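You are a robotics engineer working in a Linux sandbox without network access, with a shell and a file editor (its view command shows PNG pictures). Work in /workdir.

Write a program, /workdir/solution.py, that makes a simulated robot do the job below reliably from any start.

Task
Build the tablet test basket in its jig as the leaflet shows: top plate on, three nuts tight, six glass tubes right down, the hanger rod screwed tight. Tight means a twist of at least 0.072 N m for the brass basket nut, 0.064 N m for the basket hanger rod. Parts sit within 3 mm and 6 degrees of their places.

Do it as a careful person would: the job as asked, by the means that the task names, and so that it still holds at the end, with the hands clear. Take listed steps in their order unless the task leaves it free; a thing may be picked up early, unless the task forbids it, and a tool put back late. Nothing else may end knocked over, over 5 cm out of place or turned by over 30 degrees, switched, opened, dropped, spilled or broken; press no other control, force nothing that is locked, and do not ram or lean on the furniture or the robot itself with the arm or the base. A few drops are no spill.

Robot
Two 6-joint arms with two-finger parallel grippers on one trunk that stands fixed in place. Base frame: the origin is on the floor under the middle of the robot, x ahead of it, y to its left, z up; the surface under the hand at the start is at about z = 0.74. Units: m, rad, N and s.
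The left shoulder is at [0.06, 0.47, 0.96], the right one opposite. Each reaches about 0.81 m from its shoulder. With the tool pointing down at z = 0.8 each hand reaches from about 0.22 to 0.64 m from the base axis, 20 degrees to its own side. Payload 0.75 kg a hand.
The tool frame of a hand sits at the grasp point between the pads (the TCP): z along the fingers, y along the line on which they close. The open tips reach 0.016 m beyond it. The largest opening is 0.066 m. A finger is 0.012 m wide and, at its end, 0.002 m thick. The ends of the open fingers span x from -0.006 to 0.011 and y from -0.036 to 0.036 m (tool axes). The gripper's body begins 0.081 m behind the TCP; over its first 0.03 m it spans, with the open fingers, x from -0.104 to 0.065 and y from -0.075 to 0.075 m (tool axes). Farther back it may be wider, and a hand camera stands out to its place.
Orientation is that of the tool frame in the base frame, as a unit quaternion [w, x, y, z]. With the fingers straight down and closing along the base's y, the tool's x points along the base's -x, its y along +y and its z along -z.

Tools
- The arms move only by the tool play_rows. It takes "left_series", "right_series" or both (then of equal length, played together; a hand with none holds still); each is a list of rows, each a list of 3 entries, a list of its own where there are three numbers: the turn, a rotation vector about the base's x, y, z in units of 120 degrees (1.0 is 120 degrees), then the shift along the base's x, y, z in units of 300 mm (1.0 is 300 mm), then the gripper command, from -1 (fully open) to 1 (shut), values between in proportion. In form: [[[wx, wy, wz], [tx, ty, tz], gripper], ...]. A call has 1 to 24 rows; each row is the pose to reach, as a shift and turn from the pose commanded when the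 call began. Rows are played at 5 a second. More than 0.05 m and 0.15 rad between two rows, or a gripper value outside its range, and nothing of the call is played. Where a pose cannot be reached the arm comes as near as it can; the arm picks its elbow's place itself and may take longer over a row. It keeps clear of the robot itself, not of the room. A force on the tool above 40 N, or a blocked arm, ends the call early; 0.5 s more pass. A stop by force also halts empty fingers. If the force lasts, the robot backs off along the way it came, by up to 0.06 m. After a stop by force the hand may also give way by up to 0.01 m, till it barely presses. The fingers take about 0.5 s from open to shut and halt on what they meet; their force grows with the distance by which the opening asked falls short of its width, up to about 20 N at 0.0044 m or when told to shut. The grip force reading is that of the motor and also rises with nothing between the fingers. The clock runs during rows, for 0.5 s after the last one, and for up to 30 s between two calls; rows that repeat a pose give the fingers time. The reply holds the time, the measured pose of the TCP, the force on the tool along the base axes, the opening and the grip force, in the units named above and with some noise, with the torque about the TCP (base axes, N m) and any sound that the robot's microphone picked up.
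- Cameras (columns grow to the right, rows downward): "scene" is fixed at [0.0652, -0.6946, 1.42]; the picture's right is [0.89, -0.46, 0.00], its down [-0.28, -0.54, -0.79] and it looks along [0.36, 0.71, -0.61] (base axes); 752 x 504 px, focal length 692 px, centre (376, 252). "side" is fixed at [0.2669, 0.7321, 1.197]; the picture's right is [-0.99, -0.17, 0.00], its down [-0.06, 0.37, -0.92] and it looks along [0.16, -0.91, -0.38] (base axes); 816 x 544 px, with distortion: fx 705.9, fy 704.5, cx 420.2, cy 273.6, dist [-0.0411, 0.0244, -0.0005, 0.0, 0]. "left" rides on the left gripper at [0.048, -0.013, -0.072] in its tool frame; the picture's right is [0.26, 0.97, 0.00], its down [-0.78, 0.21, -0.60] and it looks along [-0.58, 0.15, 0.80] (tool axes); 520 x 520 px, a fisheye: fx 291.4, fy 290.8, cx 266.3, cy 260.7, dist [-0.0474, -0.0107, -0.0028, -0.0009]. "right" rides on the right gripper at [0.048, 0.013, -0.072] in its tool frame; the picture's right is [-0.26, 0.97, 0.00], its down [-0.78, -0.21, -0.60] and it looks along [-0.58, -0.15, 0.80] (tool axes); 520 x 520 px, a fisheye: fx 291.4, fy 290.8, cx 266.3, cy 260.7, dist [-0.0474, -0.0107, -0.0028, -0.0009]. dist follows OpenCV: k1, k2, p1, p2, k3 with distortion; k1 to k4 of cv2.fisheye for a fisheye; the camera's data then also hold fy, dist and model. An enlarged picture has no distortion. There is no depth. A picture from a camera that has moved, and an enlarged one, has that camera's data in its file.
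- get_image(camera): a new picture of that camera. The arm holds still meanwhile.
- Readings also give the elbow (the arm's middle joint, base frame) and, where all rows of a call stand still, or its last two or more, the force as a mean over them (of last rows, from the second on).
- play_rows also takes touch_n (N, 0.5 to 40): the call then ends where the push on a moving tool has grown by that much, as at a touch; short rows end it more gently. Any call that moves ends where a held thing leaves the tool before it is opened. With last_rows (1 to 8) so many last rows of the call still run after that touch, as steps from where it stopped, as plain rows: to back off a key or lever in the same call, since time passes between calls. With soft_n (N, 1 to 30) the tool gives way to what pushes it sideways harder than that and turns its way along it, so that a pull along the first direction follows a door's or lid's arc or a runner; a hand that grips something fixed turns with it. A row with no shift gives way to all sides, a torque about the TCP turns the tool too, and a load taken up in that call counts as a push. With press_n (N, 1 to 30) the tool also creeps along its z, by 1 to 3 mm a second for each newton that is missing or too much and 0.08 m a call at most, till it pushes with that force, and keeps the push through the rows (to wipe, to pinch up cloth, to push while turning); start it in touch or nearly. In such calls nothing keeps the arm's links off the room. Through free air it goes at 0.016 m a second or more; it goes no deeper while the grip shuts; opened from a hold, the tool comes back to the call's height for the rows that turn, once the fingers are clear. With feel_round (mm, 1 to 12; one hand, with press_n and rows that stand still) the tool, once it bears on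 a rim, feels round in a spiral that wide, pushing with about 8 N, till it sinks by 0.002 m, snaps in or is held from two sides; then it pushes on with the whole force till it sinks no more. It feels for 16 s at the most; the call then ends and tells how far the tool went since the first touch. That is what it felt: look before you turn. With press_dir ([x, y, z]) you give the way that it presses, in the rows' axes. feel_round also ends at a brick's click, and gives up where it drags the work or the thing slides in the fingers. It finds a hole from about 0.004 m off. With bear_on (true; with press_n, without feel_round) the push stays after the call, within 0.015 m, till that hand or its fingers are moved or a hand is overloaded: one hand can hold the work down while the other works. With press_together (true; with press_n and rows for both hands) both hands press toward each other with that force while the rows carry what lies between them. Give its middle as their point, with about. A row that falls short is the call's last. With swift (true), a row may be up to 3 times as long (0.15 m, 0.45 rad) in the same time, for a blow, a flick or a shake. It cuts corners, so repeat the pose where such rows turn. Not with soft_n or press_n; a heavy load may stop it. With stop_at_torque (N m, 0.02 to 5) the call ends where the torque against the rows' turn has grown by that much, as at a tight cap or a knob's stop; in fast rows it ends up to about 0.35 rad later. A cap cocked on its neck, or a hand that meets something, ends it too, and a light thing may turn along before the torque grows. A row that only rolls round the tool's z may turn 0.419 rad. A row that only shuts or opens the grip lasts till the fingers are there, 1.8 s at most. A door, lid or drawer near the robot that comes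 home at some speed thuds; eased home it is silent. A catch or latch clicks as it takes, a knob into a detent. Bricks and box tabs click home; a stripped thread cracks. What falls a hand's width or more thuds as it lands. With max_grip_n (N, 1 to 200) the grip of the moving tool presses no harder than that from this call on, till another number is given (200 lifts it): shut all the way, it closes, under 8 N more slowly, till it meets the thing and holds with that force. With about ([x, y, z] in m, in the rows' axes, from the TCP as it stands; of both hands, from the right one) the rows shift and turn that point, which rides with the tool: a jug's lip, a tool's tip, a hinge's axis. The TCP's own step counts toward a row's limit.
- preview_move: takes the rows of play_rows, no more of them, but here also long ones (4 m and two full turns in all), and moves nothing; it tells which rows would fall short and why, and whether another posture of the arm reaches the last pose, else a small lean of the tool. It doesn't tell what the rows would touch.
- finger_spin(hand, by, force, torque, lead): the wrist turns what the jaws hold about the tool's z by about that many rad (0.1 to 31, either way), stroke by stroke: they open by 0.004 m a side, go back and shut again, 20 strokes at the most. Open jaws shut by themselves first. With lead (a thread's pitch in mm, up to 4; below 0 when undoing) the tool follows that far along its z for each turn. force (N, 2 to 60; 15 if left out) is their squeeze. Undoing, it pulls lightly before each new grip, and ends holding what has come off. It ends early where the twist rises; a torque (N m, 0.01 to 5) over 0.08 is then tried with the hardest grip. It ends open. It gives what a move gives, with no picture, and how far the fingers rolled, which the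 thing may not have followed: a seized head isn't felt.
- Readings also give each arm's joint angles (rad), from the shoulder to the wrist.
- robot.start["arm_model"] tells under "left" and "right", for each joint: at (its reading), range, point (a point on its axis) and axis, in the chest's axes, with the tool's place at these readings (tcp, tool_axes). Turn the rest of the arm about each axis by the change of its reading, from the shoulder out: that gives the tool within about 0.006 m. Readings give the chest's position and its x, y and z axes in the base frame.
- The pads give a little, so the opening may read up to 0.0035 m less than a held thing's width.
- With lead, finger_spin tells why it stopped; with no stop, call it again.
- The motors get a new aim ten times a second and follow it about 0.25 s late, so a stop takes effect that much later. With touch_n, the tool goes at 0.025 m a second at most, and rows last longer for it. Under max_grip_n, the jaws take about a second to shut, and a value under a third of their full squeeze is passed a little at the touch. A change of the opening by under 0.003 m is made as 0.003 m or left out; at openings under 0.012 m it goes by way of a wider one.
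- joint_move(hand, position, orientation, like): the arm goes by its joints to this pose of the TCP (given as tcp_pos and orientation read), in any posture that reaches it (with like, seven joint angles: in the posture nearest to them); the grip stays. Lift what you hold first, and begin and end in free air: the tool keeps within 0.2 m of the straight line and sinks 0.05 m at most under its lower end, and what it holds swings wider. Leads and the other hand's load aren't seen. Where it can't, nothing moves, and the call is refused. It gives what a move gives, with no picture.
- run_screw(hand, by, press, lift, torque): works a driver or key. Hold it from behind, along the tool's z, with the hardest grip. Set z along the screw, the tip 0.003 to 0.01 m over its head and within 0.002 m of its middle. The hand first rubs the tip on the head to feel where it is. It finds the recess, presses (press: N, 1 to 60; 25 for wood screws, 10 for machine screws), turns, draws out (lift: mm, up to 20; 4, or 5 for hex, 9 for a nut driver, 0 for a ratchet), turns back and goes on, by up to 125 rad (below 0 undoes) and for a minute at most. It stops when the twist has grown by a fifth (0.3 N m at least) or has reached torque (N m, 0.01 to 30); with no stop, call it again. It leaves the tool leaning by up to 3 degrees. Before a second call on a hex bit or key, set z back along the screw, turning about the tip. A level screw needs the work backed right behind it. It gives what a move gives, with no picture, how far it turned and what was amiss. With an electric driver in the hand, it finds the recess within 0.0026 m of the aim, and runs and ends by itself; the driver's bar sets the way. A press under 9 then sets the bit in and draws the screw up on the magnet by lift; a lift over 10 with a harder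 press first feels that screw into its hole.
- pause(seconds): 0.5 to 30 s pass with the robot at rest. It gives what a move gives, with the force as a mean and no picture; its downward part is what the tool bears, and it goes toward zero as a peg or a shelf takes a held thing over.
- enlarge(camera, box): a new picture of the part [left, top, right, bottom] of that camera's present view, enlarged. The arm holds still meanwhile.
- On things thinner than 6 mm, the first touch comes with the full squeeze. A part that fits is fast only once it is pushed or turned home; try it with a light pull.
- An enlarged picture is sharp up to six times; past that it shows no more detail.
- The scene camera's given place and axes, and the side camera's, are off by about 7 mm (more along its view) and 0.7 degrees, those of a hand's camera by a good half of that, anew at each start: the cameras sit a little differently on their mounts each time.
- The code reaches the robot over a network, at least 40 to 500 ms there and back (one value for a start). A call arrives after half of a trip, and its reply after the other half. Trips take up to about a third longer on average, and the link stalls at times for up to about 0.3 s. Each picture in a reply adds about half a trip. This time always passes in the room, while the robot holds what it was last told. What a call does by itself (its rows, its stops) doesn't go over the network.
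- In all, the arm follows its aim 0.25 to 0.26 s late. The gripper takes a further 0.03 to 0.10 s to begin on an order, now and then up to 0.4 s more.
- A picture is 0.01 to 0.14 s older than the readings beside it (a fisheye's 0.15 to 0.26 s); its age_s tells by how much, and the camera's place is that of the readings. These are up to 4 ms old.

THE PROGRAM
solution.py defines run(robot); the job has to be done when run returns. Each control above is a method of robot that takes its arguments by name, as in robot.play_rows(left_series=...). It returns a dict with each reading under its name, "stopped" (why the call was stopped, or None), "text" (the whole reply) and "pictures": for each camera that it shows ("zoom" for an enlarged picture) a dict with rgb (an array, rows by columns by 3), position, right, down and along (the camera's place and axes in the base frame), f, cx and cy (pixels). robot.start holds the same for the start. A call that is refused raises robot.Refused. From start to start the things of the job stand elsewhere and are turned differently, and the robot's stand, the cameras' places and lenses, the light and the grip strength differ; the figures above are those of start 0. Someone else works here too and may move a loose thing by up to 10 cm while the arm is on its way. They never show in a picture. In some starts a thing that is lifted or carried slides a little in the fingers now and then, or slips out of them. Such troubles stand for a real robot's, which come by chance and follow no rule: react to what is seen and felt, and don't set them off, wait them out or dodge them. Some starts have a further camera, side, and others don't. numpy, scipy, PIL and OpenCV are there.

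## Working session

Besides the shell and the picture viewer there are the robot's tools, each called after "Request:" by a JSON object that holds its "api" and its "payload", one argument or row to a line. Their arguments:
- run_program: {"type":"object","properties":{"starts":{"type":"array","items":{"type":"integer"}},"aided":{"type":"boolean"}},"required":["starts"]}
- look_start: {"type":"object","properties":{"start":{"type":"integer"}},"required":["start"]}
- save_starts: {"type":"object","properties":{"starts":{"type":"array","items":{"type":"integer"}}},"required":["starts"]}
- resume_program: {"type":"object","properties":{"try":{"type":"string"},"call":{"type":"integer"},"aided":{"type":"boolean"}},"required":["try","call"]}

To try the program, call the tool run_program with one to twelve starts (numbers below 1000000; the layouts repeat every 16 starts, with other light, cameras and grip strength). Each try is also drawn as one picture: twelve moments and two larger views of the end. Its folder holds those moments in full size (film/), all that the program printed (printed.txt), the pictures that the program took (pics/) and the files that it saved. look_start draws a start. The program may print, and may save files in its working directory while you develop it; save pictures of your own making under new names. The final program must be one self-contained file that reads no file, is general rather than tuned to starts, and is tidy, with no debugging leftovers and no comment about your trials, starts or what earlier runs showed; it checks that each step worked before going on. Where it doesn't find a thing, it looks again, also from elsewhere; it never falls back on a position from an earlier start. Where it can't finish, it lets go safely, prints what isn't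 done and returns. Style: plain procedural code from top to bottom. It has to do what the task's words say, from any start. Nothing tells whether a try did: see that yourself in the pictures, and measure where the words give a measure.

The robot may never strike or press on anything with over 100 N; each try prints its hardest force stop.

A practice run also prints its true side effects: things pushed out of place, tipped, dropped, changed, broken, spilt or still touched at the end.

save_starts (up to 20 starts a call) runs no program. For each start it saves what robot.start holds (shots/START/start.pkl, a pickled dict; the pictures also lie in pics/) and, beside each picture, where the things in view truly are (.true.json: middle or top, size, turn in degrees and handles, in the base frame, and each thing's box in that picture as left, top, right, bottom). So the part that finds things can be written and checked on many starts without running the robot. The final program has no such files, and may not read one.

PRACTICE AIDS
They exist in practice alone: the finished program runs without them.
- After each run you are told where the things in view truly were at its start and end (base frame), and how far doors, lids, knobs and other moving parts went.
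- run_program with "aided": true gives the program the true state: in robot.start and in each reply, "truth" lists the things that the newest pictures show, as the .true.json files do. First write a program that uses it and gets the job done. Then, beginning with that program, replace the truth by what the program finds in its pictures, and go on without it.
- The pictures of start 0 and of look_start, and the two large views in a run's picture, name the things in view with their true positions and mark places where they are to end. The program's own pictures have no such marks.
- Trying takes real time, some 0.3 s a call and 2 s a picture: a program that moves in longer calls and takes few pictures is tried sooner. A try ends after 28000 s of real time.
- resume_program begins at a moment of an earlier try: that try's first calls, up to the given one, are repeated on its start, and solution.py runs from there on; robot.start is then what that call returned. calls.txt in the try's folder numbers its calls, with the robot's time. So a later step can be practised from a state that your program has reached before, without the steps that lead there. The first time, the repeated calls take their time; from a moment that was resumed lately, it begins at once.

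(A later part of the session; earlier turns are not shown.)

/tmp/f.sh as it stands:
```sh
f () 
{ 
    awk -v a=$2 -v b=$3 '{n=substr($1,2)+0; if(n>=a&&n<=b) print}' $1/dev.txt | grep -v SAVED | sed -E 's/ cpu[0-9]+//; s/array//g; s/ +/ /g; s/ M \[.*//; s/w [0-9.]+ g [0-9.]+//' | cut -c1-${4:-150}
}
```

Request:
{"api": "run_program", "payload": {
  "starts": [32,33,35,36,37,38,39,41,42,43,44,48],
  "aided": true
}}

```text
start 32: the program ran to its end; ended at 1526 s after 783 calls; force stops 0; side effects: none; picture: runs/026_start32/film.png
truly, at the start (base frame, m): basket top plate middle [0.372, 0.1, 0.752], turned -99.0 degrees; glass basket tube middle [0.297, -0.075, 0.779], turned -32.0 degrees; glass basket tube middle [0.328, -0.172, 0.779], turned 83.0 degrees; glass basket tube middle [0.548, -0.341, 0.779], turned 119.0 degrees; glass basket tube middle [0.419, -0.103, 0.779], turned -3.0 degrees; glass basket tube middle [0.566, -0.235, 0.752], turned -91.0 degrees; glass basket tube middle [0.482, -0.277, 0.787], turned -90.0 degrees; brass basket nut middle [0.605, 0.152, 0.746], turned 25.0 degrees; brass basket nut middle [0.59, 0.212, 0.746], turned 140.0 degrees; brass basket nut middle [0.586, 0.076, 0.746], turned 34.0 degrees; basket hanger rod middle [0.544, 0.142, 0.79], turned 98.0 degrees; basket frame middle [0.492, -0.02, 0.788], turned -90.0 degrees; tube draining board middle [0.452, -0.225, 0.751], turned -90.0 degrees; hanger stand middle [0.544, 0.142, 0.753], turned -82.0 degrees; yellow hose plug middle [0.304, 0.451, 0.747], turned -180.0 degrees
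truly, at the end (base frame, m): basket top plate middle [0.492, -0.02, 0.83], turned -90.0 degrees; glass basket tube middle [0.517, -0.034, 0.798], turned -9.0 degrees; glass basket tube middle [0.491, 0.009, 0.798], turned 120.0 degrees; glass basket tube middle [0.467, -0.034, 0.798], turned -174.0 degrees; glass basket tube middle [0.516, -0.005, 0.798], turned -22.0 degrees; glass basket tube middle [0.467, -0.006, 0.798], turned 140.0 degrees; glass basket tube middle [0.492, -0.048, 0.798], turned -80.0 degrees; brass basket nut middle [0.471, -0.055, 0.831], turned 25.0 degrees; brass basket nut middle [0.533, -0.019, 0.831], turned 115.0 degrees; brass basket nut middle [0.471, 0.016, 0.831], turned -14.0 degrees; basket hanger rod middle [0.492, -0.02, 0.882], turned 67.0 degrees; yellow hose plug middle [0.304, 0.451, 0.747], turned -180.0 degrees; white hose plug middle [0.342, 0.477, 0.747], turned -180.0 degrees; blue hose plug middle [0.38, 0.473, 0.747], turned -180.0 degrees; red hose plug middle [0.418, 0.455, 0.747], turned -180.0 degrees; tube draining board middle [0.452, -0.225, 0.751], turned -90.0 degrees
The basket is built.

start 33: the program ran to its end; ended at 1403 s after 881 calls; force stops 0; side effects: none; picture: runs/026_start33/film.png
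truly, at the start (base frame, m): basket top plate middle [0.34, 0.335, 0.752], turned -119.0 degrees; glass basket tube middle [0.389, 0.038, 0.761], turned 162.0 degrees; glass basket tube middle [0.379, -0.08, 0.787], turned -104.0 degrees; glass basket tube middle [0.288, -0.067, 0.779], turned 163.0 degrees; glass basket tube middle [0.345, 0.108, 0.779], turned -164.0 degrees; glass basket tube middle [0.421, -0.081, 0.787], turned -32.0 degrees; glass basket tube middle [0.425, -0.145, 0.787], turned -104.0 degrees; brass basket nut middle [0.369, 0.505, 0.746], turned 93.0 degrees; brass basket nut middle [0.43, 0.333, 0.746], turned 9.0 degrees; brass basket nut middle [0.448, 0.298, 0.746], turned 77.0 degrees; basket hanger rod middle [0.571, 0.336, 0.79], turned 124.0 degrees; tube draining board middle [0.408, -0.087, 0.751], turned -104.0 degrees; hanger stand middle [0.571, 0.336, 0.753], turned -56.0 degrees; basket frame middle [0.442, 0.13, 0.788], turned -90.0 degrees; red hose plug middle [0.368, 0.605, 0.747], turned 180.0 degrees; basket leaflet middle [0.698, 0.03, 0.873], turned -97.0 degrees
truly, at the end (base frame, m): basket top plate middle [0.442, 0.129, 0.83], turned -89.0 degrees; glass basket tube middle [0.443, 0.102, 0.798], turned -178.0 degrees; glass basket tube middle [0.417, 0.144, 0.798], turned 4.0 degrees; glass basket tube middle [0.467, 0.116, 0.798], turned -125.0 degrees; glass basket tube middle [0.441, 0.158, 0.798], turned -152.0 degrees; glass basket tube middle [0.467, 0.144, 0.798], turned -30.0 degrees; glass basket tube middle [0.417, 0.115, 0.798], turned -119.0 degrees; brass basket nut middle [0.422, 0.094, 0.831], turned 32.0 degrees; brass basket nut middle [0.483, 0.131, 0.831], turned -50.0 degrees; brass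 basket nut middle [0.421, 0.165, 0.831], turned 42.0 degrees; basket hanger rod middle [0.442, 0.129, 0.882], turned 87.0 degrees; yellow hose plug middle [0.254, 0.601, 0.747], turned 180.0 degrees; red hose plug middle [0.368, 0.605, 0.747], turned 180.0 degrees; blue hose plug middle [0.33, 0.623, 0.747], turned 180.0 degrees; white hose plug middle [0.292, 0.627, 0.747], turned 180.0 degrees; hanger stand middle [0.571, 0.335, 0.753], turned -56.0 degrees
The basket is built.

start 35: the program ran to its end; ended at 1529 s after 778 calls; force stops 0; side effects: none; picture: runs/026_start35/film.png
truly, at the start (base frame, m): basket top plate middle [0.355, 0.224, 0.752], turned -42.0 degrees; glass basket tube middle [0.295, 0.049, 0.787], turned 80.0 degrees; glass basket tube middle [0.311, -0.007, 0.787], turned -99.0 degrees; glass basket tube middle [0.303, -0.059, 0.787], turned -99.0 degrees; glass basket tube middle [0.541, 0.014, 0.779], turned -9.0 degrees; glass basket tube middle [0.371, -0.016, 0.787], turned -99.0 degrees; glass basket tube middle [0.607, -0.147, 0.779], turned 4.0 degrees; brass basket nut middle [0.517, 0.41, 0.746], turned 123.0 degrees; brass basket nut middle [0.553, 0.28, 0.746], turned 12.0 degrees; brass basket nut middle [0.448, 0.359, 0.746], turned -138.0 degrees; basket hanger rod middle [0.587, 0.337, 0.79], turned 87.0 degrees; tube draining board middle [0.341, -0.012, 0.751], turned -99.0 degrees; basket frame middle [0.492, 0.13, 0.788], turned -90.0 degrees; hanger stand middle [0.587, 0.337, 0.753], turned -93.0 degrees; red hose plug middle [0.418, 0.605, 0.747], turned 180.0 degrees; blue hose plug middle [0.38, 0.623, 0.747], turned 180.0 degrees
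truly, at the end (base frame, m): basket top plate middle [0.492, 0.13, 0.83], turned -89.0 degrees; glass basket tube middle [0.516, 0.116, 0.798], turned 150.0 degrees; glass basket tube middle [0.467, 0.144, 0.798], turned -119.0 degrees; glass basket tube middle [0.492, 0.158, 0.798], turned -29.0 degrees; glass basket tube middle [0.467, 0.116, 0.798], turned 162.0 degrees; glass basket tube middle [0.516, 0.144, 0.798], turned -119.0 degrees; glass basket tube middle [0.492, 0.102, 0.798], turned 103.0 degrees; brass basket nut middle [0.472, 0.094, 0.831], turned 71.0 degrees; brass basket nut middle [0.471, 0.165, 0.831], turned -55.0 degrees; brass basket nut middle [0.533, 0.13, 0.831], turned 168.0 degrees; basket hanger rod middle [0.492, 0.13, 0.882], turned 53.0 degrees; yellow hose plug middle [0.304, 0.601, 0.747], turned 180.0 degrees; white hose plug middle [0.342, 0.627, 0.747], turned 180.0 degrees; blue hose plug middle [0.38, 0.623, 0.747], turned 180.0 degrees; red hose plug middle [0.418, 0.605, 0.747], turned 180.0 degrees; hanger stand middle [0.588, 0.336, 0.753], turned -93.0 degrees
The basket is built.

start 36: the program ran to its end; ended at 1172 s after 623 calls; force stops 0; side effects: none; picture: runs/026_start36/film.png
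truly, at the start (base frame, m): basket top plate middle [0.363, 0.247, 0.752], turned -103.0 degrees; glass basket tube middle [0.269, 0.063, 0.779], turned -41.0 degrees; glass basket tube middle [0.332, -0.126, 0.787], turned -106.0 degrees; glass basket tube middle [0.297, -0.173, 0.787], turned 42.0 degrees; glass basket tube middle [0.491, -0.007, 0.779], turned -133.0 degrees; glass basket tube middle [0.467, -0.152, 0.752], turned 74.0 degrees; glass basket tube middle [0.376, -0.192, 0.787], turned -106.0 degrees; brass basket nut middle [0.478, 0.348, 0.746], turned 77.0 degrees; brass basket nut middle [0.571, 0.322, 0.746], turned -50.0 degrees; brass basket nut middle [0.494, 0.187, 0.746], turned -110.0 degrees; basket hanger rod middle [0.49, 0.241, 0.79], turned 88.0 degrees; tube draining board middle [0.361, -0.134, 0.751], turned -106.0 degrees; basket frame middle [0.442, 0.08, 0.788], turned -90.0 degrees; hanger stand middle [0.49, 0.241, 0.753], turned -92.0 degrees; basket leaflet middle [0.673, -0.023, 0.873], turned -97.0 degrees; red hose plug middle [0.368, 0.555, 0.747], turned -180.0 degrees
truly, at the end (base frame, m): basket top plate middle [0.442, 0.081, 0.83], turned -89.0 degrees; glass basket tube middle [0.466, 0.066, 0.798], turned 61.0 degrees; glass basket tube middle [0.466, 0.095, 0.798], turned -116.0 degrees; glass basket tube middle [0.442, 0.052, 0.798], turned 1.0 degrees; glass basket tube middle [0.441, 0.109, 0.798], turned -114.0 degrees; glass basket tube middle [0.417, 0.066, 0.798], turned -139.0 degrees; glass basket tube middle [0.417, 0.094, 0.798], turned -117.0 degrees; brass basket nut middle [0.483, 0.081, 0.831], turned 16.0 degrees; brass basket nut middle [0.421, 0.045, 0.831], turned -117.0 degrees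; brass basket nut middle [0.421, 0.116, 0.831], turned 44.0 degrees; basket hanger rod middle [0.442, 0.081, 0.882], turned 58.0 degrees; yellow hose plug middle [0.254, 0.551, 0.747], turned -180.0 degrees; red hose plug middle [0.368, 0.555, 0.747], turned -180.0 degrees; blue hose plug middle [0.33, 0.573, 0.747], turned -180.0 degrees; white hose plug middle [0.292, 0.577, 0.747], turned -180.0 degrees; hanger stand middle [0.49, 0.241, 0.753], turned -92.0 degrees
The basket is built.

start 37: the program ran to its end; ended at 1492 s after 843 calls; force stops 0; side effects: none; picture: runs/026_start37/film.png
truly, at the start (base frame, m): basket top plate middle [0.293, 0.216, 0.752], turned 9.0 degrees; glass basket tube middle [0.277, -0.105, 0.787], turned -83.0 degrees; glass basket tube middle [0.283, -0.157, 0.787], turned -83.0 degrees; glass basket tube middle [0.289, -0.209, 0.787], turned -83.0 degrees; glass basket tube middle [0.484, 0.064, 0.779], turned -36.0 degrees; glass basket tube middle [0.471, -0.144, 0.779], turned 156.0 degrees; glass basket tube middle [0.348, -0.202, 0.787], turned -83.0 degrees; brass basket nut middle [0.452, 0.418, 0.746], turned -151.0 degrees; brass basket nut middle [0.388, 0.299, 0.746], turned 9.0 degrees; brass basket nut middle [0.284, 0.11, 0.746], turned 99.0 degrees; basket hanger rod middle [0.461, 0.193, 0.79], turned 88.0 degrees; tube draining board middle [0.313, -0.154, 0.751], turned -83.0 degrees; basket frame middle [0.392, 0.08, 0.788], turned -90.0 degrees; hanger stand middle [0.461, 0.193, 0.753], turned -92.0 degrees; basket leaflet middle [0.633, -0.025, 0.873], turned -88.0 degrees; red hose plug middle [0.318, 0.555, 0.747], turned 180.0 degrees
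truly, at the end (base frame, m): basket top plate middle [0.393, 0.08, 0.83], turned 30.0 degrees; glass basket tube middle [0.392, 0.052, 0.798], turned -13.0 degrees; glass basket tube middle [0.417, 0.066, 0.798], turned -144.0 degrees; glass basket tube middle [0.368, 0.066, 0.798], turned -43.0 degrees; glass basket tube middle [0.392, 0.109, 0.798], turned -36.0 degrees; glass basket tube middle [0.367, 0.094, 0.798], turned 157.0 degrees; glass basket tube middle [0.417, 0.095, 0.798], turned -54.0 degrees; brass basket nut middle [0.371, 0.116, 0.831], turned 148.0 degrees; brass basket nut middle [0.433, 0.08, 0.831], turned -12.0 degrees; brass basket nut middle [0.372, 0.045, 0.831], turned 20.0 degrees; basket hanger rod middle [0.393, 0.08, 0.882], turned 86.0 degrees; red hose plug middle [0.318, 0.555, 0.747], turned 180.0 degrees; blue hose plug middle [0.28, 0.573, 0.747], turned 180.0 degrees; yellow hose plug middle [0.204, 0.551, 0.747], turned 180.0 degrees; white hose plug middle [0.242, 0.577, 0.747], turned 180.0 degrees; tube draining board middle [0.313, -0.154, 0.751], turned -83.0 degrees
The basket is built.

start 38: the program ran to its end; ended at 1258 s after 768 calls; force stops 0; side effects: none; picture: runs/026_start38/film.png
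truly, at the start (base frame, m): basket top plate middle [0.366, 0.323, 0.752], turned 20.0 degrees; glass basket tube middle [0.422, 0.027, 0.787], turned -90.0 degrees; glass basket tube middle [0.373, 0.03, 0.779], turned 109.0 degrees; glass basket tube middle [0.359, -0.049, 0.779], turned -62.0 degrees; glass basket tube middle [0.567, 0.075, 0.779], turned 123.0 degrees; glass basket tube middle [0.482, -0.025, 0.787], turned -90.0 degrees; glass basket tube middle [0.619, -0.066, 0.779], turned 64.0 degrees; brass basket nut middle [0.457, 0.351, 0.746], turned 160.0 degrees; brass basket nut middle [0.612, 0.288, 0.746], turned 122.0 degrees; brass basket nut middle [0.544, 0.267, 0.746], turned 113.0 degrees; basket hanger rod middle [0.549, 0.348, 0.79], turned 89.0 degrees; tube draining board middle [0.452, -0.025, 0.751], turned -90.0 degrees; hanger stand middle [0.549, 0.348, 0.753], turned -91.0 degrees; basket frame middle [0.492, 0.18, 0.788], turned -90.0 degrees; red hose plug middle [0.418, 0.655, 0.747], turned 180.0 degrees; yellow hose plug middle [0.304, 0.651, 0.747], turned 180.0 degrees
truly, at the end (base frame, m): basket top plate middle [0.492, 0.18, 0.83], turned 30.0 degrees; glass basket tube middle [0.467, 0.194, 0.798], turned -109.0 degrees; glass basket tube middle [0.516, 0.166, 0.798], turned 170.0 degrees; glass basket tube middle [0.491, 0.209, 0.798], turned 0.0 degrees; glass basket tube middle [0.492, 0.151, 0.798], turned -165.0 degrees; glass basket tube middle [0.516, 0.194, 0.798], turned -119.0 degrees; glass basket tube middle [0.467, 0.165, 0.798], turned 80.0 degrees; brass basket nut middle [0.533, 0.18, 0.831], turned 118.0 degrees; brass basket nut middle [0.472, 0.144, 0.831], turned 61.0 degrees; brass basket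 nut middle [0.471, 0.215, 0.831], turned 96.0 degrees; basket hanger rod middle [0.492, 0.18, 0.882], turned 66.0 degrees; yellow hose plug middle [0.304, 0.651, 0.747], turned 180.0 degrees; hanger stand middle [0.549, 0.348, 0.753], turned -91.0 degrees; white hose plug middle [0.342, 0.677, 0.747], turned 180.0 degrees; red hose plug middle [0.418, 0.655, 0.747], turned 180.0 degrees; blue hose plug middle [0.38, 0.673, 0.747], turned 180.0 degrees
The basket is built.

start 39: the program ran to its end; ended at 1479 s after 814 calls; force stops 0; side effects: none; picture: runs/026_start39/film.png
truly, at the start (base frame, m): basket top plate middle [0.363, 0.112, 0.752], turned 109.0 degrees; glass basket tube middle [0.322, -0.201, 0.787], turned 144.0 degrees; glass basket tube middle [0.307, -0.261, 0.787], turned -64.0 degrees; glass basket tube middle [0.362, -0.391, 0.779], turned 68.0 degrees; glass basket tube middle [0.535, -0.16, 0.779], turned 20.0 degrees; glass basket tube middle [0.361, -0.234, 0.787], turned -64.0 degrees; glass basket tube middle [0.384, -0.281, 0.787], turned -64.0 degrees; brass basket nut middle [0.485, 0.27, 0.746], turned 73.0 degrees; brass basket nut middle [0.495, 0.197, 0.746], turned -80.0 degrees; brass basket nut middle [0.479, 0.068, 0.746], turned 105.0 degrees; basket hanger rod middle [0.565, -0.021, 0.79], turned 96.0 degrees; tube draining board middle [0.334, -0.248, 0.751], turned -64.0 degrees; basket frame middle [0.442, -0.07, 0.788], turned -90.0 degrees; hanger stand middle [0.565, -0.021, 0.753], turned -84.0 degrees; basket leaflet middle [0.71, 0.015, 0.873], turned -90.0 degrees; red hose plug middle [0.368, 0.405, 0.747], turned 180.0 degrees
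truly, at the end (base frame, m): basket top plate middle [0.442, -0.07, 0.83], turned 151.0 degrees; glass basket tube middle [0.442, -0.099, 0.798], turned 135.0 degrees; glass basket tube middle [0.441, -0.042, 0.798], turned -132.0 degrees; glass basket tube middle [0.417, -0.056, 0.798], turned 110.0 degrees; glass basket tube middle [0.467, -0.084, 0.798], turned 60.0 degrees; glass basket tube middle [0.466, -0.056, 0.798], turned -102.0 degrees; glass basket tube middle [0.418, -0.085, 0.798], turned 28.0 degrees; brass basket nut middle [0.422, -0.106, 0.831], turned -12.0 degrees; brass basket nut middle [0.483, -0.069, 0.831], turned -153.0 degrees; brass basket nut middle [0.421, -0.035, 0.831], turned 80.0 degrees; basket hanger rod middle [0.442, -0.07, 0.882], turned 98.0 degrees; white hose plug middle [0.292, 0.427, 0.747], turned 180.0 degrees; blue hose plug middle [0.33, 0.423, 0.747], turned 180.0 degrees; yellow hose plug middle [0.254, 0.401, 0.747], turned 180.0 degrees; red hose plug middle [0.368, 0.405, 0.747], turned 180.0 degrees; tube draining board middle [0.334, -0.248, 0.751], turned -64.0 degrees
The basket is built.

start 41: the program ran to its end; ended at 1459 s after 727 calls; force stops 0; side effects: none; picture: runs/026_start41/film.png
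truly, at the start (base frame, m): basket top plate middle [0.351, 0.133, 0.752], turned -136.0 degrees; glass basket tube middle [0.493, -0.178, 0.787], turned -1.0 degrees; glass basket tube middle [0.476, -0.216, 0.787], turned -93.0 degrees; glass basket tube middle [0.371, -0.205, 0.779], turned 48.0 degrees; glass basket tube middle [0.485, -0.113, 0.757], turned 87.0 degrees; glass basket tube middle [0.555, -0.227, 0.787], turned 144.0 degrees; glass basket tube middle [0.533, -0.271, 0.787], turned -93.0 degrees; brass basket nut middle [0.479, 0.331, 0.746], turned 111.0 degrees; brass basket nut middle [0.61, 0.14, 0.746], turned 87.0 degrees; brass basket nut middle [0.592, 0.095, 0.746], turned -17.0 degrees; basket hanger rod middle [0.589, 0.244, 0.79], turned 83.0 degrees; basket frame middle [0.492, 0.03, 0.788], turned -90.0 degrees; tube draining board middle [0.506, -0.217, 0.751], turned -93.0 degrees; hanger stand middle [0.589, 0.244, 0.753], turned -97.0 degrees
truly, at the end (base frame, m): basket top plate middle [0.492, 0.03, 0.83], turned -89.0 degrees; glass basket tube middle [0.493, 0.002, 0.798], turned 1.0 degrees; glass basket tube middle [0.467, 0.044, 0.798], turned -82.0 degrees; glass basket tube middle [0.492, 0.059, 0.798], turned 97.0 degrees; glass basket tube middle [0.516, 0.045, 0.798], turned -59.0 degrees; glass basket tube middle [0.468, 0.016, 0.798], turned 165.0 degrees; glass basket tube middle [0.517, 0.017, 0.798], turned -32.0 degrees; brass basket nut middle [0.533, 0.031, 0.831], turned 71.0 degrees; brass basket nut middle [0.472, -0.005, 0.831], turned 23.0 degrees; brass basket nut middle [0.472, 0.066, 0.831], turned -9.0 degrees; basket hanger rod middle [0.492, 0.03, 0.882], turned 42.0 degrees; yellow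 hose plug middle [0.304, 0.501, 0.747], turned -180.0 degrees; white hose plug middle [0.342, 0.527, 0.747], turned -180.0 degrees; blue hose plug middle [0.38, 0.523, 0.747], turned -180.0 degrees; red hose plug middle [0.418, 0.505, 0.747], turned -180.0 degrees; tube draining board middle [0.506, -0.217, 0.751], turned -93.0 degrees
The basket is built.

start 42: the program ran to its end; ended at 1376 s after 677 calls; force stops 0; side effects: none; picture: runs/026_start42/film.png
truly, at the start (base frame, m): basket top plate middle [0.379, 0.348, 0.752], turned 85.0 degrees; glass basket tube middle [0.299, 0.038, 0.779], turned 110.0 degrees; glass basket tube middle [0.436, -0.062, 0.787], turned -85.0 degrees; glass basket tube middle [0.447, -0.203, 0.779], turned -131.0 degrees; glass basket tube middle [0.531, 0.076, 0.753], turned -180.0 degrees; glass basket tube middle [0.496, -0.056, 0.787], turned -85.0 degrees; glass basket tube middle [0.46, -0.139, 0.787], turned 19.0 degrees; brass basket nut middle [0.507, 0.458, 0.746], turned -59.0 degrees; brass basket nut middle [0.436, 0.251, 0.746], turned 58.0 degrees; brass basket nut middle [0.544, 0.226, 0.746], turned -59.0 degrees; basket hanger rod middle [0.525, 0.336, 0.79], turned 94.0 degrees; hanger stand middle [0.525, 0.336, 0.753], turned -86.0 degrees; tube draining board middle [0.466, -0.059, 0.751], turned -85.0 degrees; basket frame middle [0.442, 0.13, 0.788], turned -90.0 degrees; basket leaflet middle [0.689, 0.255, 0.873], turned -93.0 degrees; red hose plug middle [0.368, 0.605, 0.747], turned -180.0 degrees
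truly, at the end (base frame, m): basket top plate middle [0.442, 0.13, 0.83], turned 31.0 degrees; glass basket tube middle [0.466, 0.116, 0.798], turned -179.0 degrees; glass basket tube middle [0.466, 0.145, 0.798], turned -113.0 degrees; glass basket tube middle [0.442, 0.102, 0.798], turned 165.0 degrees; glass basket tube middle [0.417, 0.116, 0.798], turned 169.0 degrees; glass basket tube middle [0.441, 0.158, 0.798], turned -61.0 degrees; glass basket tube middle [0.417, 0.144, 0.798], turned -37.0 degrees; brass basket nut middle [0.422, 0.094, 0.831], turned -106.0 degrees; brass basket nut middle [0.483, 0.131, 0.831], turned 48.0 degrees; brass basket nut middle [0.421, 0.165, 0.831], turned -97.0 degrees; basket hanger rod middle [0.442, 0.13, 0.882], turned 82.0 degrees; yellow hose plug middle [0.254, 0.601, 0.747], turned -180.0 degrees; red hose plug middle [0.368, 0.605, 0.747], turned -180.0 degrees; blue hose plug middle [0.33, 0.623, 0.747], turned -180.0 degrees; white hose plug middle [0.292, 0.627, 0.747], turned -180.0 degrees; hanger stand middle [0.526, 0.335, 0.753], turned -86.0 degrees
The basket is built.

start 43: the program ran to its end; ended at 1264 s after 786 calls; force stops 0; side effects: none; picture: runs/026_start43/film.png
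truly, at the start (base frame, m): basket top plate middle [0.313, 0.225, 0.752], turned 169.0 degrees; glass basket tube middle [0.321, 0.053, 0.779], turned -139.0 degrees; glass basket tube middle [0.387, 0.004, 0.779], turned -88.0 degrees; glass basket tube middle [0.308, -0.075, 0.779], turned 16.0 degrees; glass basket tube middle [0.491, 0.039, 0.779], turned 111.0 degrees; glass basket tube middle [0.45, -0.119, 0.787], turned -86.0 degrees; glass basket tube middle [0.453, -0.171, 0.787], turned -86.0 degrees; brass basket nut middle [0.422, 0.363, 0.746], turned 6.0 degrees; brass basket nut middle [0.484, 0.299, 0.746], turned -87.0 degrees; brass basket nut middle [0.548, 0.255, 0.746], turned -167.0 degrees; basket hanger rod middle [0.55, 0.33, 0.79], turned 113.0 degrees; tube draining board middle [0.42, -0.121, 0.751], turned -86.0 degrees; basket frame middle [0.442, 0.13, 0.788], turned -90.0 degrees; hanger stand middle [0.55, 0.33, 0.753], turned -67.0 degrees; basket leaflet middle [0.686, 0.05, 0.873], turned -93.0 degrees; red hose plug middle [0.368, 0.605, 0.747], turned 180.0 degrees
truly, at the end (base frame, m): basket top plate middle [0.442, 0.13, 0.83], turned 150.0 degrees; glass basket tube middle [0.466, 0.144, 0.798], turned -161.0 degrees; glass basket tube middle [0.466, 0.116, 0.798], turned -30.0 degrees; glass basket tube middle [0.417, 0.115, 0.798], turned -22.0 degrees; glass basket tube middle [0.441, 0.158, 0.798], turned 112.0 degrees; glass basket tube middle [0.417, 0.144, 0.798], turned 14.0 degrees; glass basket tube middle [0.442, 0.101, 0.798], turned -137.0 degrees; brass basket nut middle [0.421, 0.165, 0.831], turned -50.0 degrees; brass basket nut middle [0.483, 0.13, 0.831], turned -178.0 degrees; brass basket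 nut middle [0.422, 0.094, 0.831], turned 104.0 degrees; basket hanger rod middle [0.442, 0.13, 0.882], turned 87.0 degrees; yellow hose plug middle [0.254, 0.601, 0.747], turned 180.0 degrees; red hose plug middle [0.368, 0.605, 0.747], turned 180.0 degrees; blue hose plug middle [0.33, 0.623, 0.747], turned 180.0 degrees; white hose plug middle [0.292, 0.627, 0.747], turned 180.0 degrees; hanger stand middle [0.551, 0.33, 0.753], turned -67.0 degrees
The basket is built.

start 44: the program ran to its end; ended at 1443 s after 836 calls; force stops 0; side effects: none; picture: runs/026_start44/film.png
truly, at the start (base frame, m): basket top plate middle [0.339, 0.189, 0.752], turned -161.0 degrees; glass basket tube middle [0.35, -0.099, 0.787], turned -92.0 degrees; glass basket tube middle [0.349, -0.151, 0.787], turned -92.0 degrees; glass basket tube middle [0.374, -0.279, 0.779], turned 136.0 degrees; glass basket tube middle [0.496, -0.076, 0.779], turned 42.0 degrees; glass basket tube middle [0.409, -0.153, 0.787], turned -92.0 degrees; glass basket tube middle [0.512, -0.216, 0.779], turned -56.0 degrees; brass basket nut middle [0.349, 0.315, 0.746], turned 60.0 degrees; brass basket nut middle [0.563, 0.14, 0.746], turned -20.0 degrees; brass basket nut middle [0.551, 0.076, 0.746], turned -131.0 degrees; basket hanger rod middle [0.579, 0.205, 0.79], turned 100.0 degrees; tube draining board middle [0.379, -0.152, 0.751], turned -92.0 degrees; basket frame middle [0.442, 0.03, 0.788], turned -90.0 degrees; hanger stand middle [0.579, 0.205, 0.753], turned -80.0 degrees; basket leaflet middle [0.711, -0.057, 0.873], turned -89.0 degrees; red hose plug middle [0.368, 0.505, 0.747], turned 180.0 degrees
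truly, at the end (base frame, m): basket top plate middle [0.443, 0.029, 0.83], turned 150.0 degrees; glass basket tube middle [0.467, 0.044, 0.798], turned -33.0 degrees; glass basket tube middle [0.443, 0.058, 0.798], turned -54.0 degrees; glass basket tube middle [0.418, 0.015, 0.798], turned 165.0 degrees; glass basket tube middle [0.467, 0.015, 0.798], turned 81.0 degrees; glass basket tube middle [0.442, 0.001, 0.798], turned -103.0 degrees; glass basket tube middle [0.418, 0.044, 0.798], turned -48.0 degrees; brass basket nut middle [0.421, -0.006, 0.831], turned 20.0 degrees; brass basket nut middle [0.483, 0.03, 0.831], turned -122.0 degrees; brass basket nut middle [0.422, 0.065, 0.831], turned -126.0 degrees; basket hanger rod middle [0.443, 0.029, 0.882], turned -141.0 degrees; yellow hose plug middle [0.254, 0.501, 0.747], turned 180.0 degrees; blue hose plug middle [0.33, 0.523, 0.747], turned 180.0 degrees; white hose plug middle [0.292, 0.527, 0.747], turned 180.0 degrees; red hose plug middle [0.368, 0.505, 0.747], turned 180.0 degrees; tube draining board middle [0.379, -0.152, 0.751], turned -92.0 degrees
The basket is built.

start 48: the program ran to its end; ended at 1618 s after 788 calls; force stops 0; side effects: none; picture: runs/026_start48/film.png
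truly, at the start (base frame, m): basket top plate middle [0.372, 0.099, 0.752], turned -99.0 degrees; glass basket tube middle [0.297, -0.075, 0.779], turned -32.0 degrees; glass basket tube middle [0.328, -0.172, 0.779], turned 83.0 degrees; glass basket tube middle [0.548, -0.341, 0.779], turned 119.0 degrees; glass basket tube middle [0.419, -0.103, 0.779], turned -3.0 degrees; glass basket tube middle [0.565, -0.235, 0.752], turned -91.0 degrees; glass basket tube middle [0.482, -0.277, 0.787], turned -90.0 degrees; brass basket nut middle [0.605, 0.151, 0.746], turned 25.0 degrees; brass basket nut middle [0.59, 0.212, 0.746], turned 140.0 degrees; brass basket nut middle [0.586, 0.076, 0.746], turned 34.0 degrees; basket hanger rod middle [0.544, 0.142, 0.79], turned 98.0 degrees; tube draining board middle [0.452, -0.225, 0.751], turned -90.0 degrees; basket frame middle [0.492, -0.02, 0.788], turned -90.0 degrees; white hose plug middle [0.342, 0.477, 0.747], turned 180.0 degrees; blue hose plug middle [0.38, 0.473, 0.747], turned 180.0 degrees; yellow hose plug middle [0.304, 0.451, 0.747], turned 180.0 degrees
truly, at the end (base frame, m): basket top plate middle [0.492, -0.02, 0.83], turned -90.0 degrees; glass basket tube middle [0.517, -0.034, 0.798], turned -15.0 degrees; glass basket tube middle [0.492, 0.009, 0.798], turned 119.0 degrees; glass basket tube middle [0.467, -0.034, 0.798], turned 180.0 degrees; glass basket tube middle [0.517, -0.005, 0.798], turned -27.0 degrees; glass basket tube middle [0.467, -0.005, 0.798], turned 149.0 degrees; glass basket tube middle [0.492, -0.048, 0.798], turned -80.0 degrees; brass basket nut middle [0.472, -0.055, 0.831], turned 31.0 degrees; brass basket nut middle [0.533, -0.02, 0.831], turned 97.0 degrees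; brass basket nut middle [0.472, 0.016, 0.831], turned -19.0 degrees; basket hanger rod middle [0.492, -0.02, 0.882], turned 69.0 degrees; yellow hose plug middle [0.304, 0.451, 0.747], turned 180.0 degrees; white hose plug middle [0.342, 0.477, 0.747], turned 180.0 degrees; blue hose plug middle [0.38, 0.473, 0.747], turned 180.0 degrees; red hose plug middle [0.418, 0.455, 0.747], turned 180.0 degrees; tube draining board middle [0.452, -0.225, 0.751], turned -90.0 degrees
The basket is built.
```

```bash
cd /workdir/runs; for s in 32 33 35 36 37 38 39 41 42 43 44 48; do echo "== $s"; grep -E "SABOTAGE|truth |survey|False|None|NONE|free_hand|REFUSED|replan|lost|slide|relay|lay " 026_start$s/dev.txt | grep -v -E "turn \(|regrip True" | cut -c1-260; done
```

```text
== 32
[136 156s cpu26] survey ['j'] tube(551,-337) nut(585,80) tube(329,-169) nut(588,217) tube(419,-99) tube(297,-73) tube(484,-273) nut(603,156) plate(371,102) rod(543,147) tube(567,-231,lying)
[250 451s cpu34] PLAN nut NONE
[250 451s cpu42] PLAN nut left slide tilt 10 cost 8.7 from [543. 147. 790.] to [525. 177. 745.] grip 78
[260 483s cpu42] move_one False
[333 554s cpu60] survey ['j', 'p', 'n'] tube(551,-337) nut(602,156) tube(329,-169) nut(585,80) tube(419,-99) tube(297,-72) tube(484,-273) rod(523,176) tube(567,-230,lying)
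[589 1104s cpu92] PLAN tube right relay tilt 0 cost 5.5 from [ 551. -337.  779.] to [310.  -5. 740.] grip 68
[633 1174s cpu103] PLAN tube right lay tilt -90 cost 10.5 from [ 567. -230.  752.] to [344.  89. 752.] grip 68
[652 1218s cpu114] PLAN tube right relay tilt -60 cost 9.6 from [326.  55. 751.] to [ 325. -140.  740.] grip 68
== 33
[137 156s cpu24] survey ['j'] tube(302,-60) tube(356,116) nut(371,514) nut(436,343) nut(455,308) tube(393,-71) plate(346,343) tube(441,-135) tube(435,-71) rod(577,348) tube(402,47,lying)
[145 185s cpu25]   free_hand plate w 0.0
[147 188s cpu25] move_one False
[220 258s cpu38] survey ['j'] tube(356,116) nut(371,514) nut(436,343) tube(302,-60) tube(394,-71) nut(454,309) tube(436,-71) plate(350,345) tube(441,-135) rod(577,348) tube(401,48,lying)
[233 290s cpu39]     seat None ['0.67']
[240 297s cpu40]   inspect None ['0.00', '0.00', '0.00'] [([0.34, 0.331, 0.752], -115.0, 0)]
[240 297s cpu40]   free_hand None w 19.0
[242 300s cpu40] move_one False
[315 369s cpu58] survey ['j'] tube(356,116) tube(303,-60) nut(436,343) nut(455,308) nut(371,514) tube(394,-71) tube(441,-135) rod(578,348) tube(436,-71) plate(347,339) tube(403,47,lying)
[629 968s cpu102] PLAN tube right relay tilt 0 cost 4.4 from [ 441. -135.  788.] to [310.  25. 740.] grip 68
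[676 1044s cpu115] PLAN tube left lay tilt 90 cost 10.6 from [403.  47. 761.] to [276. 164. 752.] grip 39
[693 1079s cpu123] PLAN tube right relay tilt -52 cost 8.9 from [295. 129. 751.] to [280.  10. 740.] grip 68
[697 1097s cpu124]   find_again None ['0.04']
[697 1097s cpu124]   fetch lost w 37.0 g 0.0 F [-0.4 -1.1  0.2]
[697 1097s cpu124]   free_hand None w 37.0
[699 1100s cpu124] move_one False
[773 1172s cpu142] survey ['j', 'p', 'n', 'n', 'n', 't', 't', 't', 't', 't'] rod(577,348) tube(312,54,lying)
[773 1172s cpu151] PLAN tube right relay tilt -60 cost 9.1 from [312.  54. 752.] to [280. -65. 740.] grip 68
== 35
[138 209s cpu15] survey ['j'] tube(534,3) nut(518,400) tube(598,-159) plate(352,216) tube(289,43) nut(552,269) tube(364,-24) tube(305,-14) nut(447,350) tube(296,-65) rod(586,326)
[231 424s cpu21] SABOTAGE dropped nut
[231 424s cpu21]    truth [('nut', [0.518, 0.409, 0.746], 124.0, 0, {}), ('nut', [0.553, 0.28, 0.746], 12.0, 0, {}), ('nut', [0.533, 0.13, 0.831], 168.0, 0, {})]
[231 424s cpu21]   free_hand nut w 0.0
[233 428s cpu21] move_one False
[306 526s cpu27] survey ['j', 'p', 'n'] tube(535,3) tube(598,-158) nut(551,269) tube(289,43) tube(305,-14) tube(364,-24) nut(518,399) tube(296,-66) rod(586,325)
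[547 1057s cpu61] SABOTAGE dropped tube
[547 1057s cpu61]    truth [('tube', [0.516, 0.116, 0.798], 149.0, 0, {}), ('tube', [0.467, 0.144, 0.798], -120.0, 0, {}), ('tube', [0.492, 0.158, 0.798], -30.0, 0, {}), ('tube', [0.501, -0.036, 0.753], -31.0, 90, {}), ('tube', [0.516, 0.144, 0.798], -119.0, 0
[547 1057s cpu61]   free_hand tube w 0.0
[549 1060s cpu61] move_one False
[622 1158s cpu82] survey ['j', 'p', 'n', 'n', 'n', 't', 't', 't', 't'] tube(598,-158) rod(586,326) tube(494,-47,lying)
[622 1158s cpu84] PLAN tube right relay tilt 20 cost 5.9 from [ 598. -158.  779.] to [430.  -5. 740.] grip 68
[665 1262s cpu95] PLAN tube right relay tilt 52 cost 8.8 from [494. -47. 752.] to [325. 205. 740.] grip 68
== 36
[136 175s cpu27] survey ['j'] tube(481,-12) tube(260,59) plate(355,243) nut(564,316) tube(365,-196) nut(485,182) tube(286,-176) nut(471,343) tube(322,-129) rod(483,236) tube(456,-157,lying)
[494 901s cpu82] PLAN tube right lay tilt 90 cost 10.5 from [ 456. -157.  752.] to [231. -84. 752.] grip 68
[512 942s cpu88] PLAN tube left relay tilt -60 cost 8.8 from [250. -51. 751.] to [310. 190. 740.] grip 68
== 37
[136 187s cpu13] survey ['j'] nut(468,416) nut(404,297) nut(300,107) tube(486,-146) tube(499,61) plate(308,214) tube(299,-159) tube(364,-204) tube(305,-211) tube(293,-108) rod(478,190)
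[147 213s cpu13] SABOTAGE dropped plate
[147 213s cpu13]    truth [('plate', [0.294, 0.216, 0.752], 9.0, 0, {})]
[147 213s cpu13]   free_hand plate w 0.0
[149 216s cpu13] move_one False
[222 304s cpu17] survey ['j'] nut(300,107) nut(404,297) nut(468,416) tube(500,61) plate(310,214) tube(486,-146) tube(364,-204) rod(478,190) tube(305,-211) tube(299,-159) tube(293,-108)
[369 637s cpu27]   find_again None ['0.00']
[369 637s cpu27]   fetch lost w 26.7 g 0.0 F [ 1.3 -2.5  0. ]
[369 637s cpu27]   free_hand None w 26.7
[371 641s cpu27] move_one False
[444 728s cpu35] survey ['j', 'p', 'n', 'n'] tube(500,61) tube(487,-146) tube(364,-204) rod(478,190) nut(255,56) tube(299,-159) tube(293,-108) tube(305,-211)
[578 1016s cpu57]     settle False [1.33 1.   3.24]
[649 1142s cpu68] PLAN tube right relay tilt 0 cost 5.7 from [ 364. -204.  788.] to [295.  25. 740.] grip 68
[686 1215s cpu70]     settle False [ 1.73 -0.94  1.68]
[709 1254s cpu71] SABOTAGE dropped rod
[709 1254s cpu71]    truth [('rod', [0.421, 0.191, 0.785], 88.0, 0, {})]
[709 1254s cpu71]   free_hand rod w 0.0
[711 1258s cpu71] move_one False
[784 1346s cpu76] survey ['j', 'p', 'n', 'n', 'n', 't', 't', 't', 't', 't', 't'] rod(437,189)
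== 38
[139 166s cpu15] survey ['j'] nut(617,292) tube(572,79) nut(549,270) tube(626,-61) tube(366,-46) nut(461,354) tube(379,33) plate(370,326) tube(489,-21) rod(553,352) tube(429,30)
[173 224s cpu19] SABOTAGE dropped nut
[173 224s cpu19]    truth [('nut', [0.459, 0.352, 0.746], 161.0, 0, {}), ('nut', [0.612, 0.288, 0.746], 122.0, 0, {}), ('nut', [0.544, 0.267, 0.746], 113.0, 0, {})]
[173 224s cpu19]   free_hand nut w 0.0
[175 228s cpu19] move_one False
[248 303s cpu23] survey ['j', 'p'] tube(366,-46) tube(627,-60) nut(463,355) tube(571,79) nut(616,291) nut(550,270) tube(380,33) tube(489,-21) tube(429,30) rod(553,352)
[440 727s cpu41] SABOTAGE dropped tube
[440 727s cpu41]    truth [('tube', [0.422, 0.027, 0.787], -90.0, 0, {}), ('tube', [0.373, 0.03, 0.779], 109.0, 0, {}), ('tube', [0.359, -0.049, 0.779], -62.0, 0, {}), ('tube', [0.567, 0.075, 0.779], 123.0, 0, {}), ('tube', [0.482, -0.025, 0.787], -90.0, 0, {}
[440 727s cpu41]   free_hand tube w 0.0
[442 730s cpu41] move_one False
[515 804s cpu48] survey ['j', 'p', 'n', 'n', 'n'] tube(367,-46) tube(623,-60) tube(571,79) tube(379,33) tube(489,-21) tube(428,30) rod(553,352)
[655 1033s cpu76] PLAN tube right relay tilt 36 cost 7.2 from [623. -60. 783.] to [355.  25. 740.] grip 68
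[714 1132s cpu79] SABOTAGE dropped rod
[714 1132s cpu79]    truth [('rod', [0.54, 0.348, 0.811], 89.0, 0, {})]
== 39
[136 189s cpu14] survey ['j'] tube(357,-387) nut(487,201) nut(477,274) nut(471,72) tube(528,-156) tube(316,-197) tube(355,-231) tube(379,-278) plate(356,114) tube(302,-258) rod(559,-17)
[169 262s cpu17] SABOTAGE dropped nut
[169 262s cpu17]    truth [('nut', [0.485, 0.27, 0.746], 73.0, 0, {}), ('nut', [0.495, 0.197, 0.746], -80.0, 0, {}), ('nut', [0.48, 0.068, 0.746], 104.0, 0, {})]
[169 262s cpu17]   free_hand nut w 0.0
[171 265s cpu17] move_one False
[244 354s cpu22] survey ['j', 'p'] tube(357,-387) nut(487,200) nut(477,273) tube(529,-156) nut(473,71) tube(356,-231) tube(379,-277) tube(316,-197) tube(302,-258) rod(558,-17)
[396 720s cpu31]   enter False [([0.422, -0.109, 0.841], 18.0, 1)]
[528 991s cpu54]     settle False [ 0.01 -1.8  -2.2 ]
[594 1100s cpu60]     settle False [0.99 2.87 2.15]
[647 1185s cpu62]     snag 7 False
[647 1185s cpu62]   enter False [([0.417, -0.056, 0.804], 109.0, 2)]
[679 1237s cpu64] SABOTAGE dropped rod
[679 1237s cpu64]    truth [('rod', [0.565, -0.02, 0.79], 97.0, 0, {})]
[679 1237s cpu64]   free_hand rod w 0.0
[681 1240s cpu64] move_one False
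[754 1328s cpu70] survey ['j', 'p', 'n', 'n', 'n', 't', 't', 't', 't', 't', 't'] rod(558,-16)
== 41
[136 161s cpu26] survey ['j'] nut(614,138) nut(597,94) tube(377,-205) tube(539,-271) nut(484,330) tube(561,-227) tube(499,-179) tube(482,-217) plate(356,132) rod(594,243) tube(491,-114,lying)
[177 240s cpu30]   enter False [([0.534, 0.029, 0.838], 93.0, 1)]
[185 249s cpu30]     settle False [-0.64  0.72 -4.22]
[416 852s cpu57] PLAN tube right relay tilt 0 cost 4.9 from [ 377. -205.  779.] to [310.  -5. 740.] grip 68
[528 1030s cpu72] PLAN tube right relay tilt 0 cost 6.9 from [ 561. -227.  787.] to [310.  -5. 740.] grip 68
[577 1110s cpu85] PLAN tube right lay tilt -80 cost 10.5 from [ 491. -114.  757.] to [359.  89. 752.] grip 39
[596 1154s cpu95] PLAN tube right relay tilt -60 cost 9.2 from [342.  56. 751.] to [340. -80. 740.] grip 68
[632 1224s cpu97]     settle False [-1.76  0.98 -1.94]
== 42
[136 200s cpu24] survey ['j'] nut(441,255) nut(548,231) tube(305,41) tube(453,-200) nut(510,463) tube(466,-135) plate(383,351) rod(529,340) tube(443,-58) tube(502,-53) tube(536,80,lying)
[136 200s cpu37] PLAN tube left lay tilt -90 cost 11.1 from [536.  80. 752.] to [276. 111. 752.] grip 68
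[491 993s cpu78]     snag 7 False
[491 993s cpu78]   enter False [([0.418, 0.145, 0.803], -39.0, 1)]
[518 1033s cpu82] PLAN tube right relay tilt 0 cost 4.6 from [ 453. -200.  780.] to [325.  -5. 740.] grip 68
[565 1122s cpu94] PLAN tube left relay tilt 52 cost 9.4 from [296. 145. 751.] to [325. -50. 740.] grip 68
== 43
[142 163s cpu15] survey ['j'] nut(544,259) tube(319,56) tube(385,7) tube(307,-73) nut(418,367) nut(481,303) tube(490,43) plate(310,227) rod(546,335) tube(448,-116) tube(452,-167)
[234 343s cpu22] SABOTAGE dropped nut
[234 343s cpu22]    truth [('nut', [0.41, 0.364, 0.746], 6.0, 0, {}), ('nut', [0.483, 0.13, 0.831], -179.0, 0, {}), ('nut', [0.548, 0.255, 0.746], -167.0, 0, {})]
[234 343s cpu22]   free_hand nut w 0.0
[236 346s cpu22] move_one False
[309 417s cpu28] survey ['j', 'p', 'n'] tube(319,56) tube(307,-73) tube(385,7) nut(544,260) tube(490,43) nut(406,367) tube(452,-168) rod(546,335) tube(448,-116)
[470 745s cpu50] SABOTAGE dropped tube
[470 745s cpu50]    truth [('tube', [0.321, 0.053, 0.779], -139.0, 0, {}), ('tube', [0.466, 0.116, 0.798], -28.0, 0, {}), ('tube', [0.317, -0.122, 0.753], 10.0, 90, {}), ('tube', [0.491, 0.039, 0.779], 111.0, 0, {}), ('tube', [0.45, -0.119, 0.787], -86.0, 0, {
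[470 745s cpu50]   free_hand tube w 0.0
[472 748s cpu50] move_one False
[545 819s cpu72] survey ['j', 'p', 'n', 'n', 'n', 't'] tube(319,56) tube(489,43) tube(452,-168) rod(546,335) tube(449,-116) tube(316,-120,lying)
[633 978s cpu95] PLAN tube right relay tilt 0 cost 4.4 from [ 452. -168.  786.] to [280.  40. 740.] grip 68
[678 1054s cpu106] PLAN tube left relay tilt -60 cost 8.3 from [ 316. -120.  753.] to [280. 130. 740.] grip 68
== 44
[136 156s cpu14] survey ['j'] nut(345,308) nut(555,129) nut(541,65) tube(359,-286) tube(484,-85) tube(395,-161) plate(333,182) tube(498,-226) tube(336,-158) tube(338,-106) rod(572,194)
[313 576s cpu24] SABOTAGE dropped nut
[313 576s cpu24]    truth [('nut', [0.422, -0.006, 0.831], 21.0, 0, {}), ('nut', [0.483, 0.03, 0.831], -121.0, 0, {}), ('nut', [0.552, 0.076, 0.746], -127.0, 0, {})]
[313 576s cpu24]   free_hand nut w 0.0
[315 579s cpu24] move_one False
[389 652s cpu32] survey ['j', 'p', 'n', 'n'] nut(543,66) tube(497,-226) tube(484,-85) tube(359,-286) tube(396,-161) tube(336,-158) rod(572,194) tube(338,-106)
[498 871s cpu52]     settle False [1.41 2.27 3.19]
[511 889s cpu52]     snag 65 False
[511 889s cpu52]   enter False [([0.465, 0.014, 0.863], 80.0, 8)]
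[624 1050s cpu64] PLAN tube right relay tilt 0 cost 5.6 from [ 359. -286.  780.] to [310.  -5. 740.] grip 68
[687 1146s cpu67] SABOTAGE dropped rod
[687 1146s cpu67]    truth [('rod', [0.509, 0.197, 0.749], 100.0, 87, {})]
[687 1146s cpu67]   free_hand rod w 0.0
[689 1148s cpu67] move_one False
[762 1219s cpu85] survey ['j', 'p', 'n', 'n', 'n', 't', 't', 't', 't', 't', 't'] rod(503,188,lying)
== 48
[136 170s cpu23] survey ['j'] nut(585,81) tube(420,-99) tube(329,-169) tube(551,-337) tube(297,-72) nut(587,217) plate(371,103) rod(543,147) nut(603,157) tube(484,-273) tube(567,-231,lying)
[247 465s cpu31] PLAN nut NONE
[247 465s cpu37] PLAN nut left slide tilt 10 cost 8.5 from [543. 147. 790.] to [525. 177. 745.] grip 78
[257 497s cpu37] move_one False
[330 575s cpu55] survey ['j', 'p', 'n'] tube(551,-336) nut(584,81) nut(602,157) tube(329,-169) tube(419,-99) tube(298,-72) rod(524,176) tube(484,-272) tube(568,-230,lying)
[589 1175s cpu92] PLAN tube right relay tilt 0 cost 5.5 from [ 551. -336.  779.] to [310.  -5. 740.] grip 68
[635 1253s cpu103] PLAN tube right lay tilt -90 cost 10.6 from [ 568. -230.  751.] to [344.  89. 752.] grip 68
[655 1300s cpu112] PLAN tube right relay tilt -60 cost 9.5 from [326.  55. 751.] to [ 310. -125.  740.] grip 68
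```

```bash
cd /workdir/runs; . /tmp/f.sh; f 026_start33 136 345 230; grep -n -i -E "slip|left the|leaves|thud|sound" 026_start*/dev.txt | cut -c1-200 | head -30
```

```text
[137 156s] survey ['j'] tube(302,-60) tube(356,116) nut(371,514) nut(436,343) nut(455,308) tube(393,-71) plate(346,343) tube(441,-135) tube(435,-71) rod(577,348) tube(402,47,lying)
[137 156s] PLAN plate left final tilt 0 cost 0.1 from [346. 343. 752.] to [452. 140. 818.] grip 10
[140 178s] find_again [ 0.58 -0.9 -0.61 0. 0. -0.11] ['0.62']
[142 181s] settle True [0.15 0.09 0.32]
[143 182s] fetch held  F [ 0.3 -0.5 0.6]
[144 184s] ! play_rows stopped in row 8 (left hand): the held thing left the tool; the commanded pose is now the measured one
[145 185s] free_hand plate w 0.0
[147 188s] move_one False
[220 258s] survey ['j'] tube(356,116) nut(371,514) nut(436,343) tube(302,-60) tube(394,-71) nut(454,309) tube(436,-71) plate(350,345) tube(441,-135) rod(577,348) tube(401,48,lying)
[220 258s] PLAN plate left final tilt 0 cost 0.1 from [350. 345. 752.] to [452. 140. 818.] grip 10
[224 278s] find_again [ 0.56 -0.82 -0.67 -0.03 -0.05 -0.05] ['0.64']
[227 282s] settle True [ 0.41 -0.05 -0.02]
[228 284s] fetch held  F [ 1.6 -1.5 1.1]
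[231 287s] held True [-0.19 -0.24 0. 0.13 -0.05 -0.26] ['0.67', '0.67']
[232 289s] ! play_rows stopped in row 5 (left hand): the held thing left the tool; the commanded pose is now the measured one
[233 290s] seat None ['0.67']
[240 297s] inspect None ['0.00', '0.00', '0.00'] [([0.34, 0.331, 0.752], -115.0, 0)]
[240 297s] free_hand None w 19.0
[242 300s] move_one False
[315 369s] survey ['j'] tube(356,116) tube(303,-60) nut(436,343) nut(455,308) nut(371,514) tube(394,-71) tube(441,-135) rod(578,348) tube(436,-71) plate(347,339) tube(403,47,lying)
[315 369s] PLAN plate left final tilt 0 cost 0.0 from [347. 339. 751.] to [452. 140. 818.] grip 10
[319 394s] find_again [ 0.78 -0.41 0.08 -0.03 -0. -0.15] ['0.64']
[321 398s] settle True [-0.27 0.11 0.07]
[322 399s] fetch held  F [-0.1 -1. -0.3]
[325 402s] held True [ 0.08 0.03 -0.13 0.13 -0.12 -0.09] ['0.65', '0.65']
[328 408s] held True [ 0.01 -0.06 0.25 -0.48 0.38 0.03] ['0.63', '0.63']
[328 408s] seat (([-0.32, -0.2 , -0.09, 0.11, -0.14, -0.08]), 'part', ([-0.34, 1.51, 19.46, -0.47, 0.47, 0.1 ])) ['0.59']
[329 409s] lower 16.5 left [ 0.52 1.06 16.54 -0.18 -0.25 0.12]  F [-0.5 0.5 0. ]
[331 412s] settle True [ 0.1 -0.03 -0.1 ]
[332 413s] lower 7.5 left [ 0.7 0.26 7.08 0.17 -0.4 0.06]  F [-4.9 3. -1.6]
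[332 413s] snag 12 True
[333 415s] lower -1.0 left [ 0.67 0.27 -0.33 0.18 -0.23 -0.01]  F [-0.4 -0.9 1.9]
[333 415s] enter True [([0.442, 0.131, 0.83], -90.0, 0)]
[337 419s] inspect [ 0.42 -0. -0.04 -0.02 0.04 -0.5 ] ['0.63', '0.57', '0.29'] [([0.442, 0.131, 0.83], -90.0, 0)]
[337 419s] move_one True
[337 419s] PLAN nut left final tilt 0 cost 1.0 from [371. 514. 745.] to [432. 104. 824.] grip 5
[341 429s] find_again [ 0.04 -0.5 0.46 -0.03 -0.01 -0. ] ['0.65']
[343 432s] settle True [0.96 0.65 0.98]
[344 433s] fetch held  F [-1.3 1.2 0.4]
026_start33/dev.txt:10:[144 184s cpu25]   ! play_rows stopped in row 8 (left hand): the held thing left the tool; the commanded pose is now the measured one
026_start33/dev.txt:20:[232 289s cpu39]   ! play_rows stopped in row 5 (left hand): the held thing left the tool; the commanded pose is now the measured one
```

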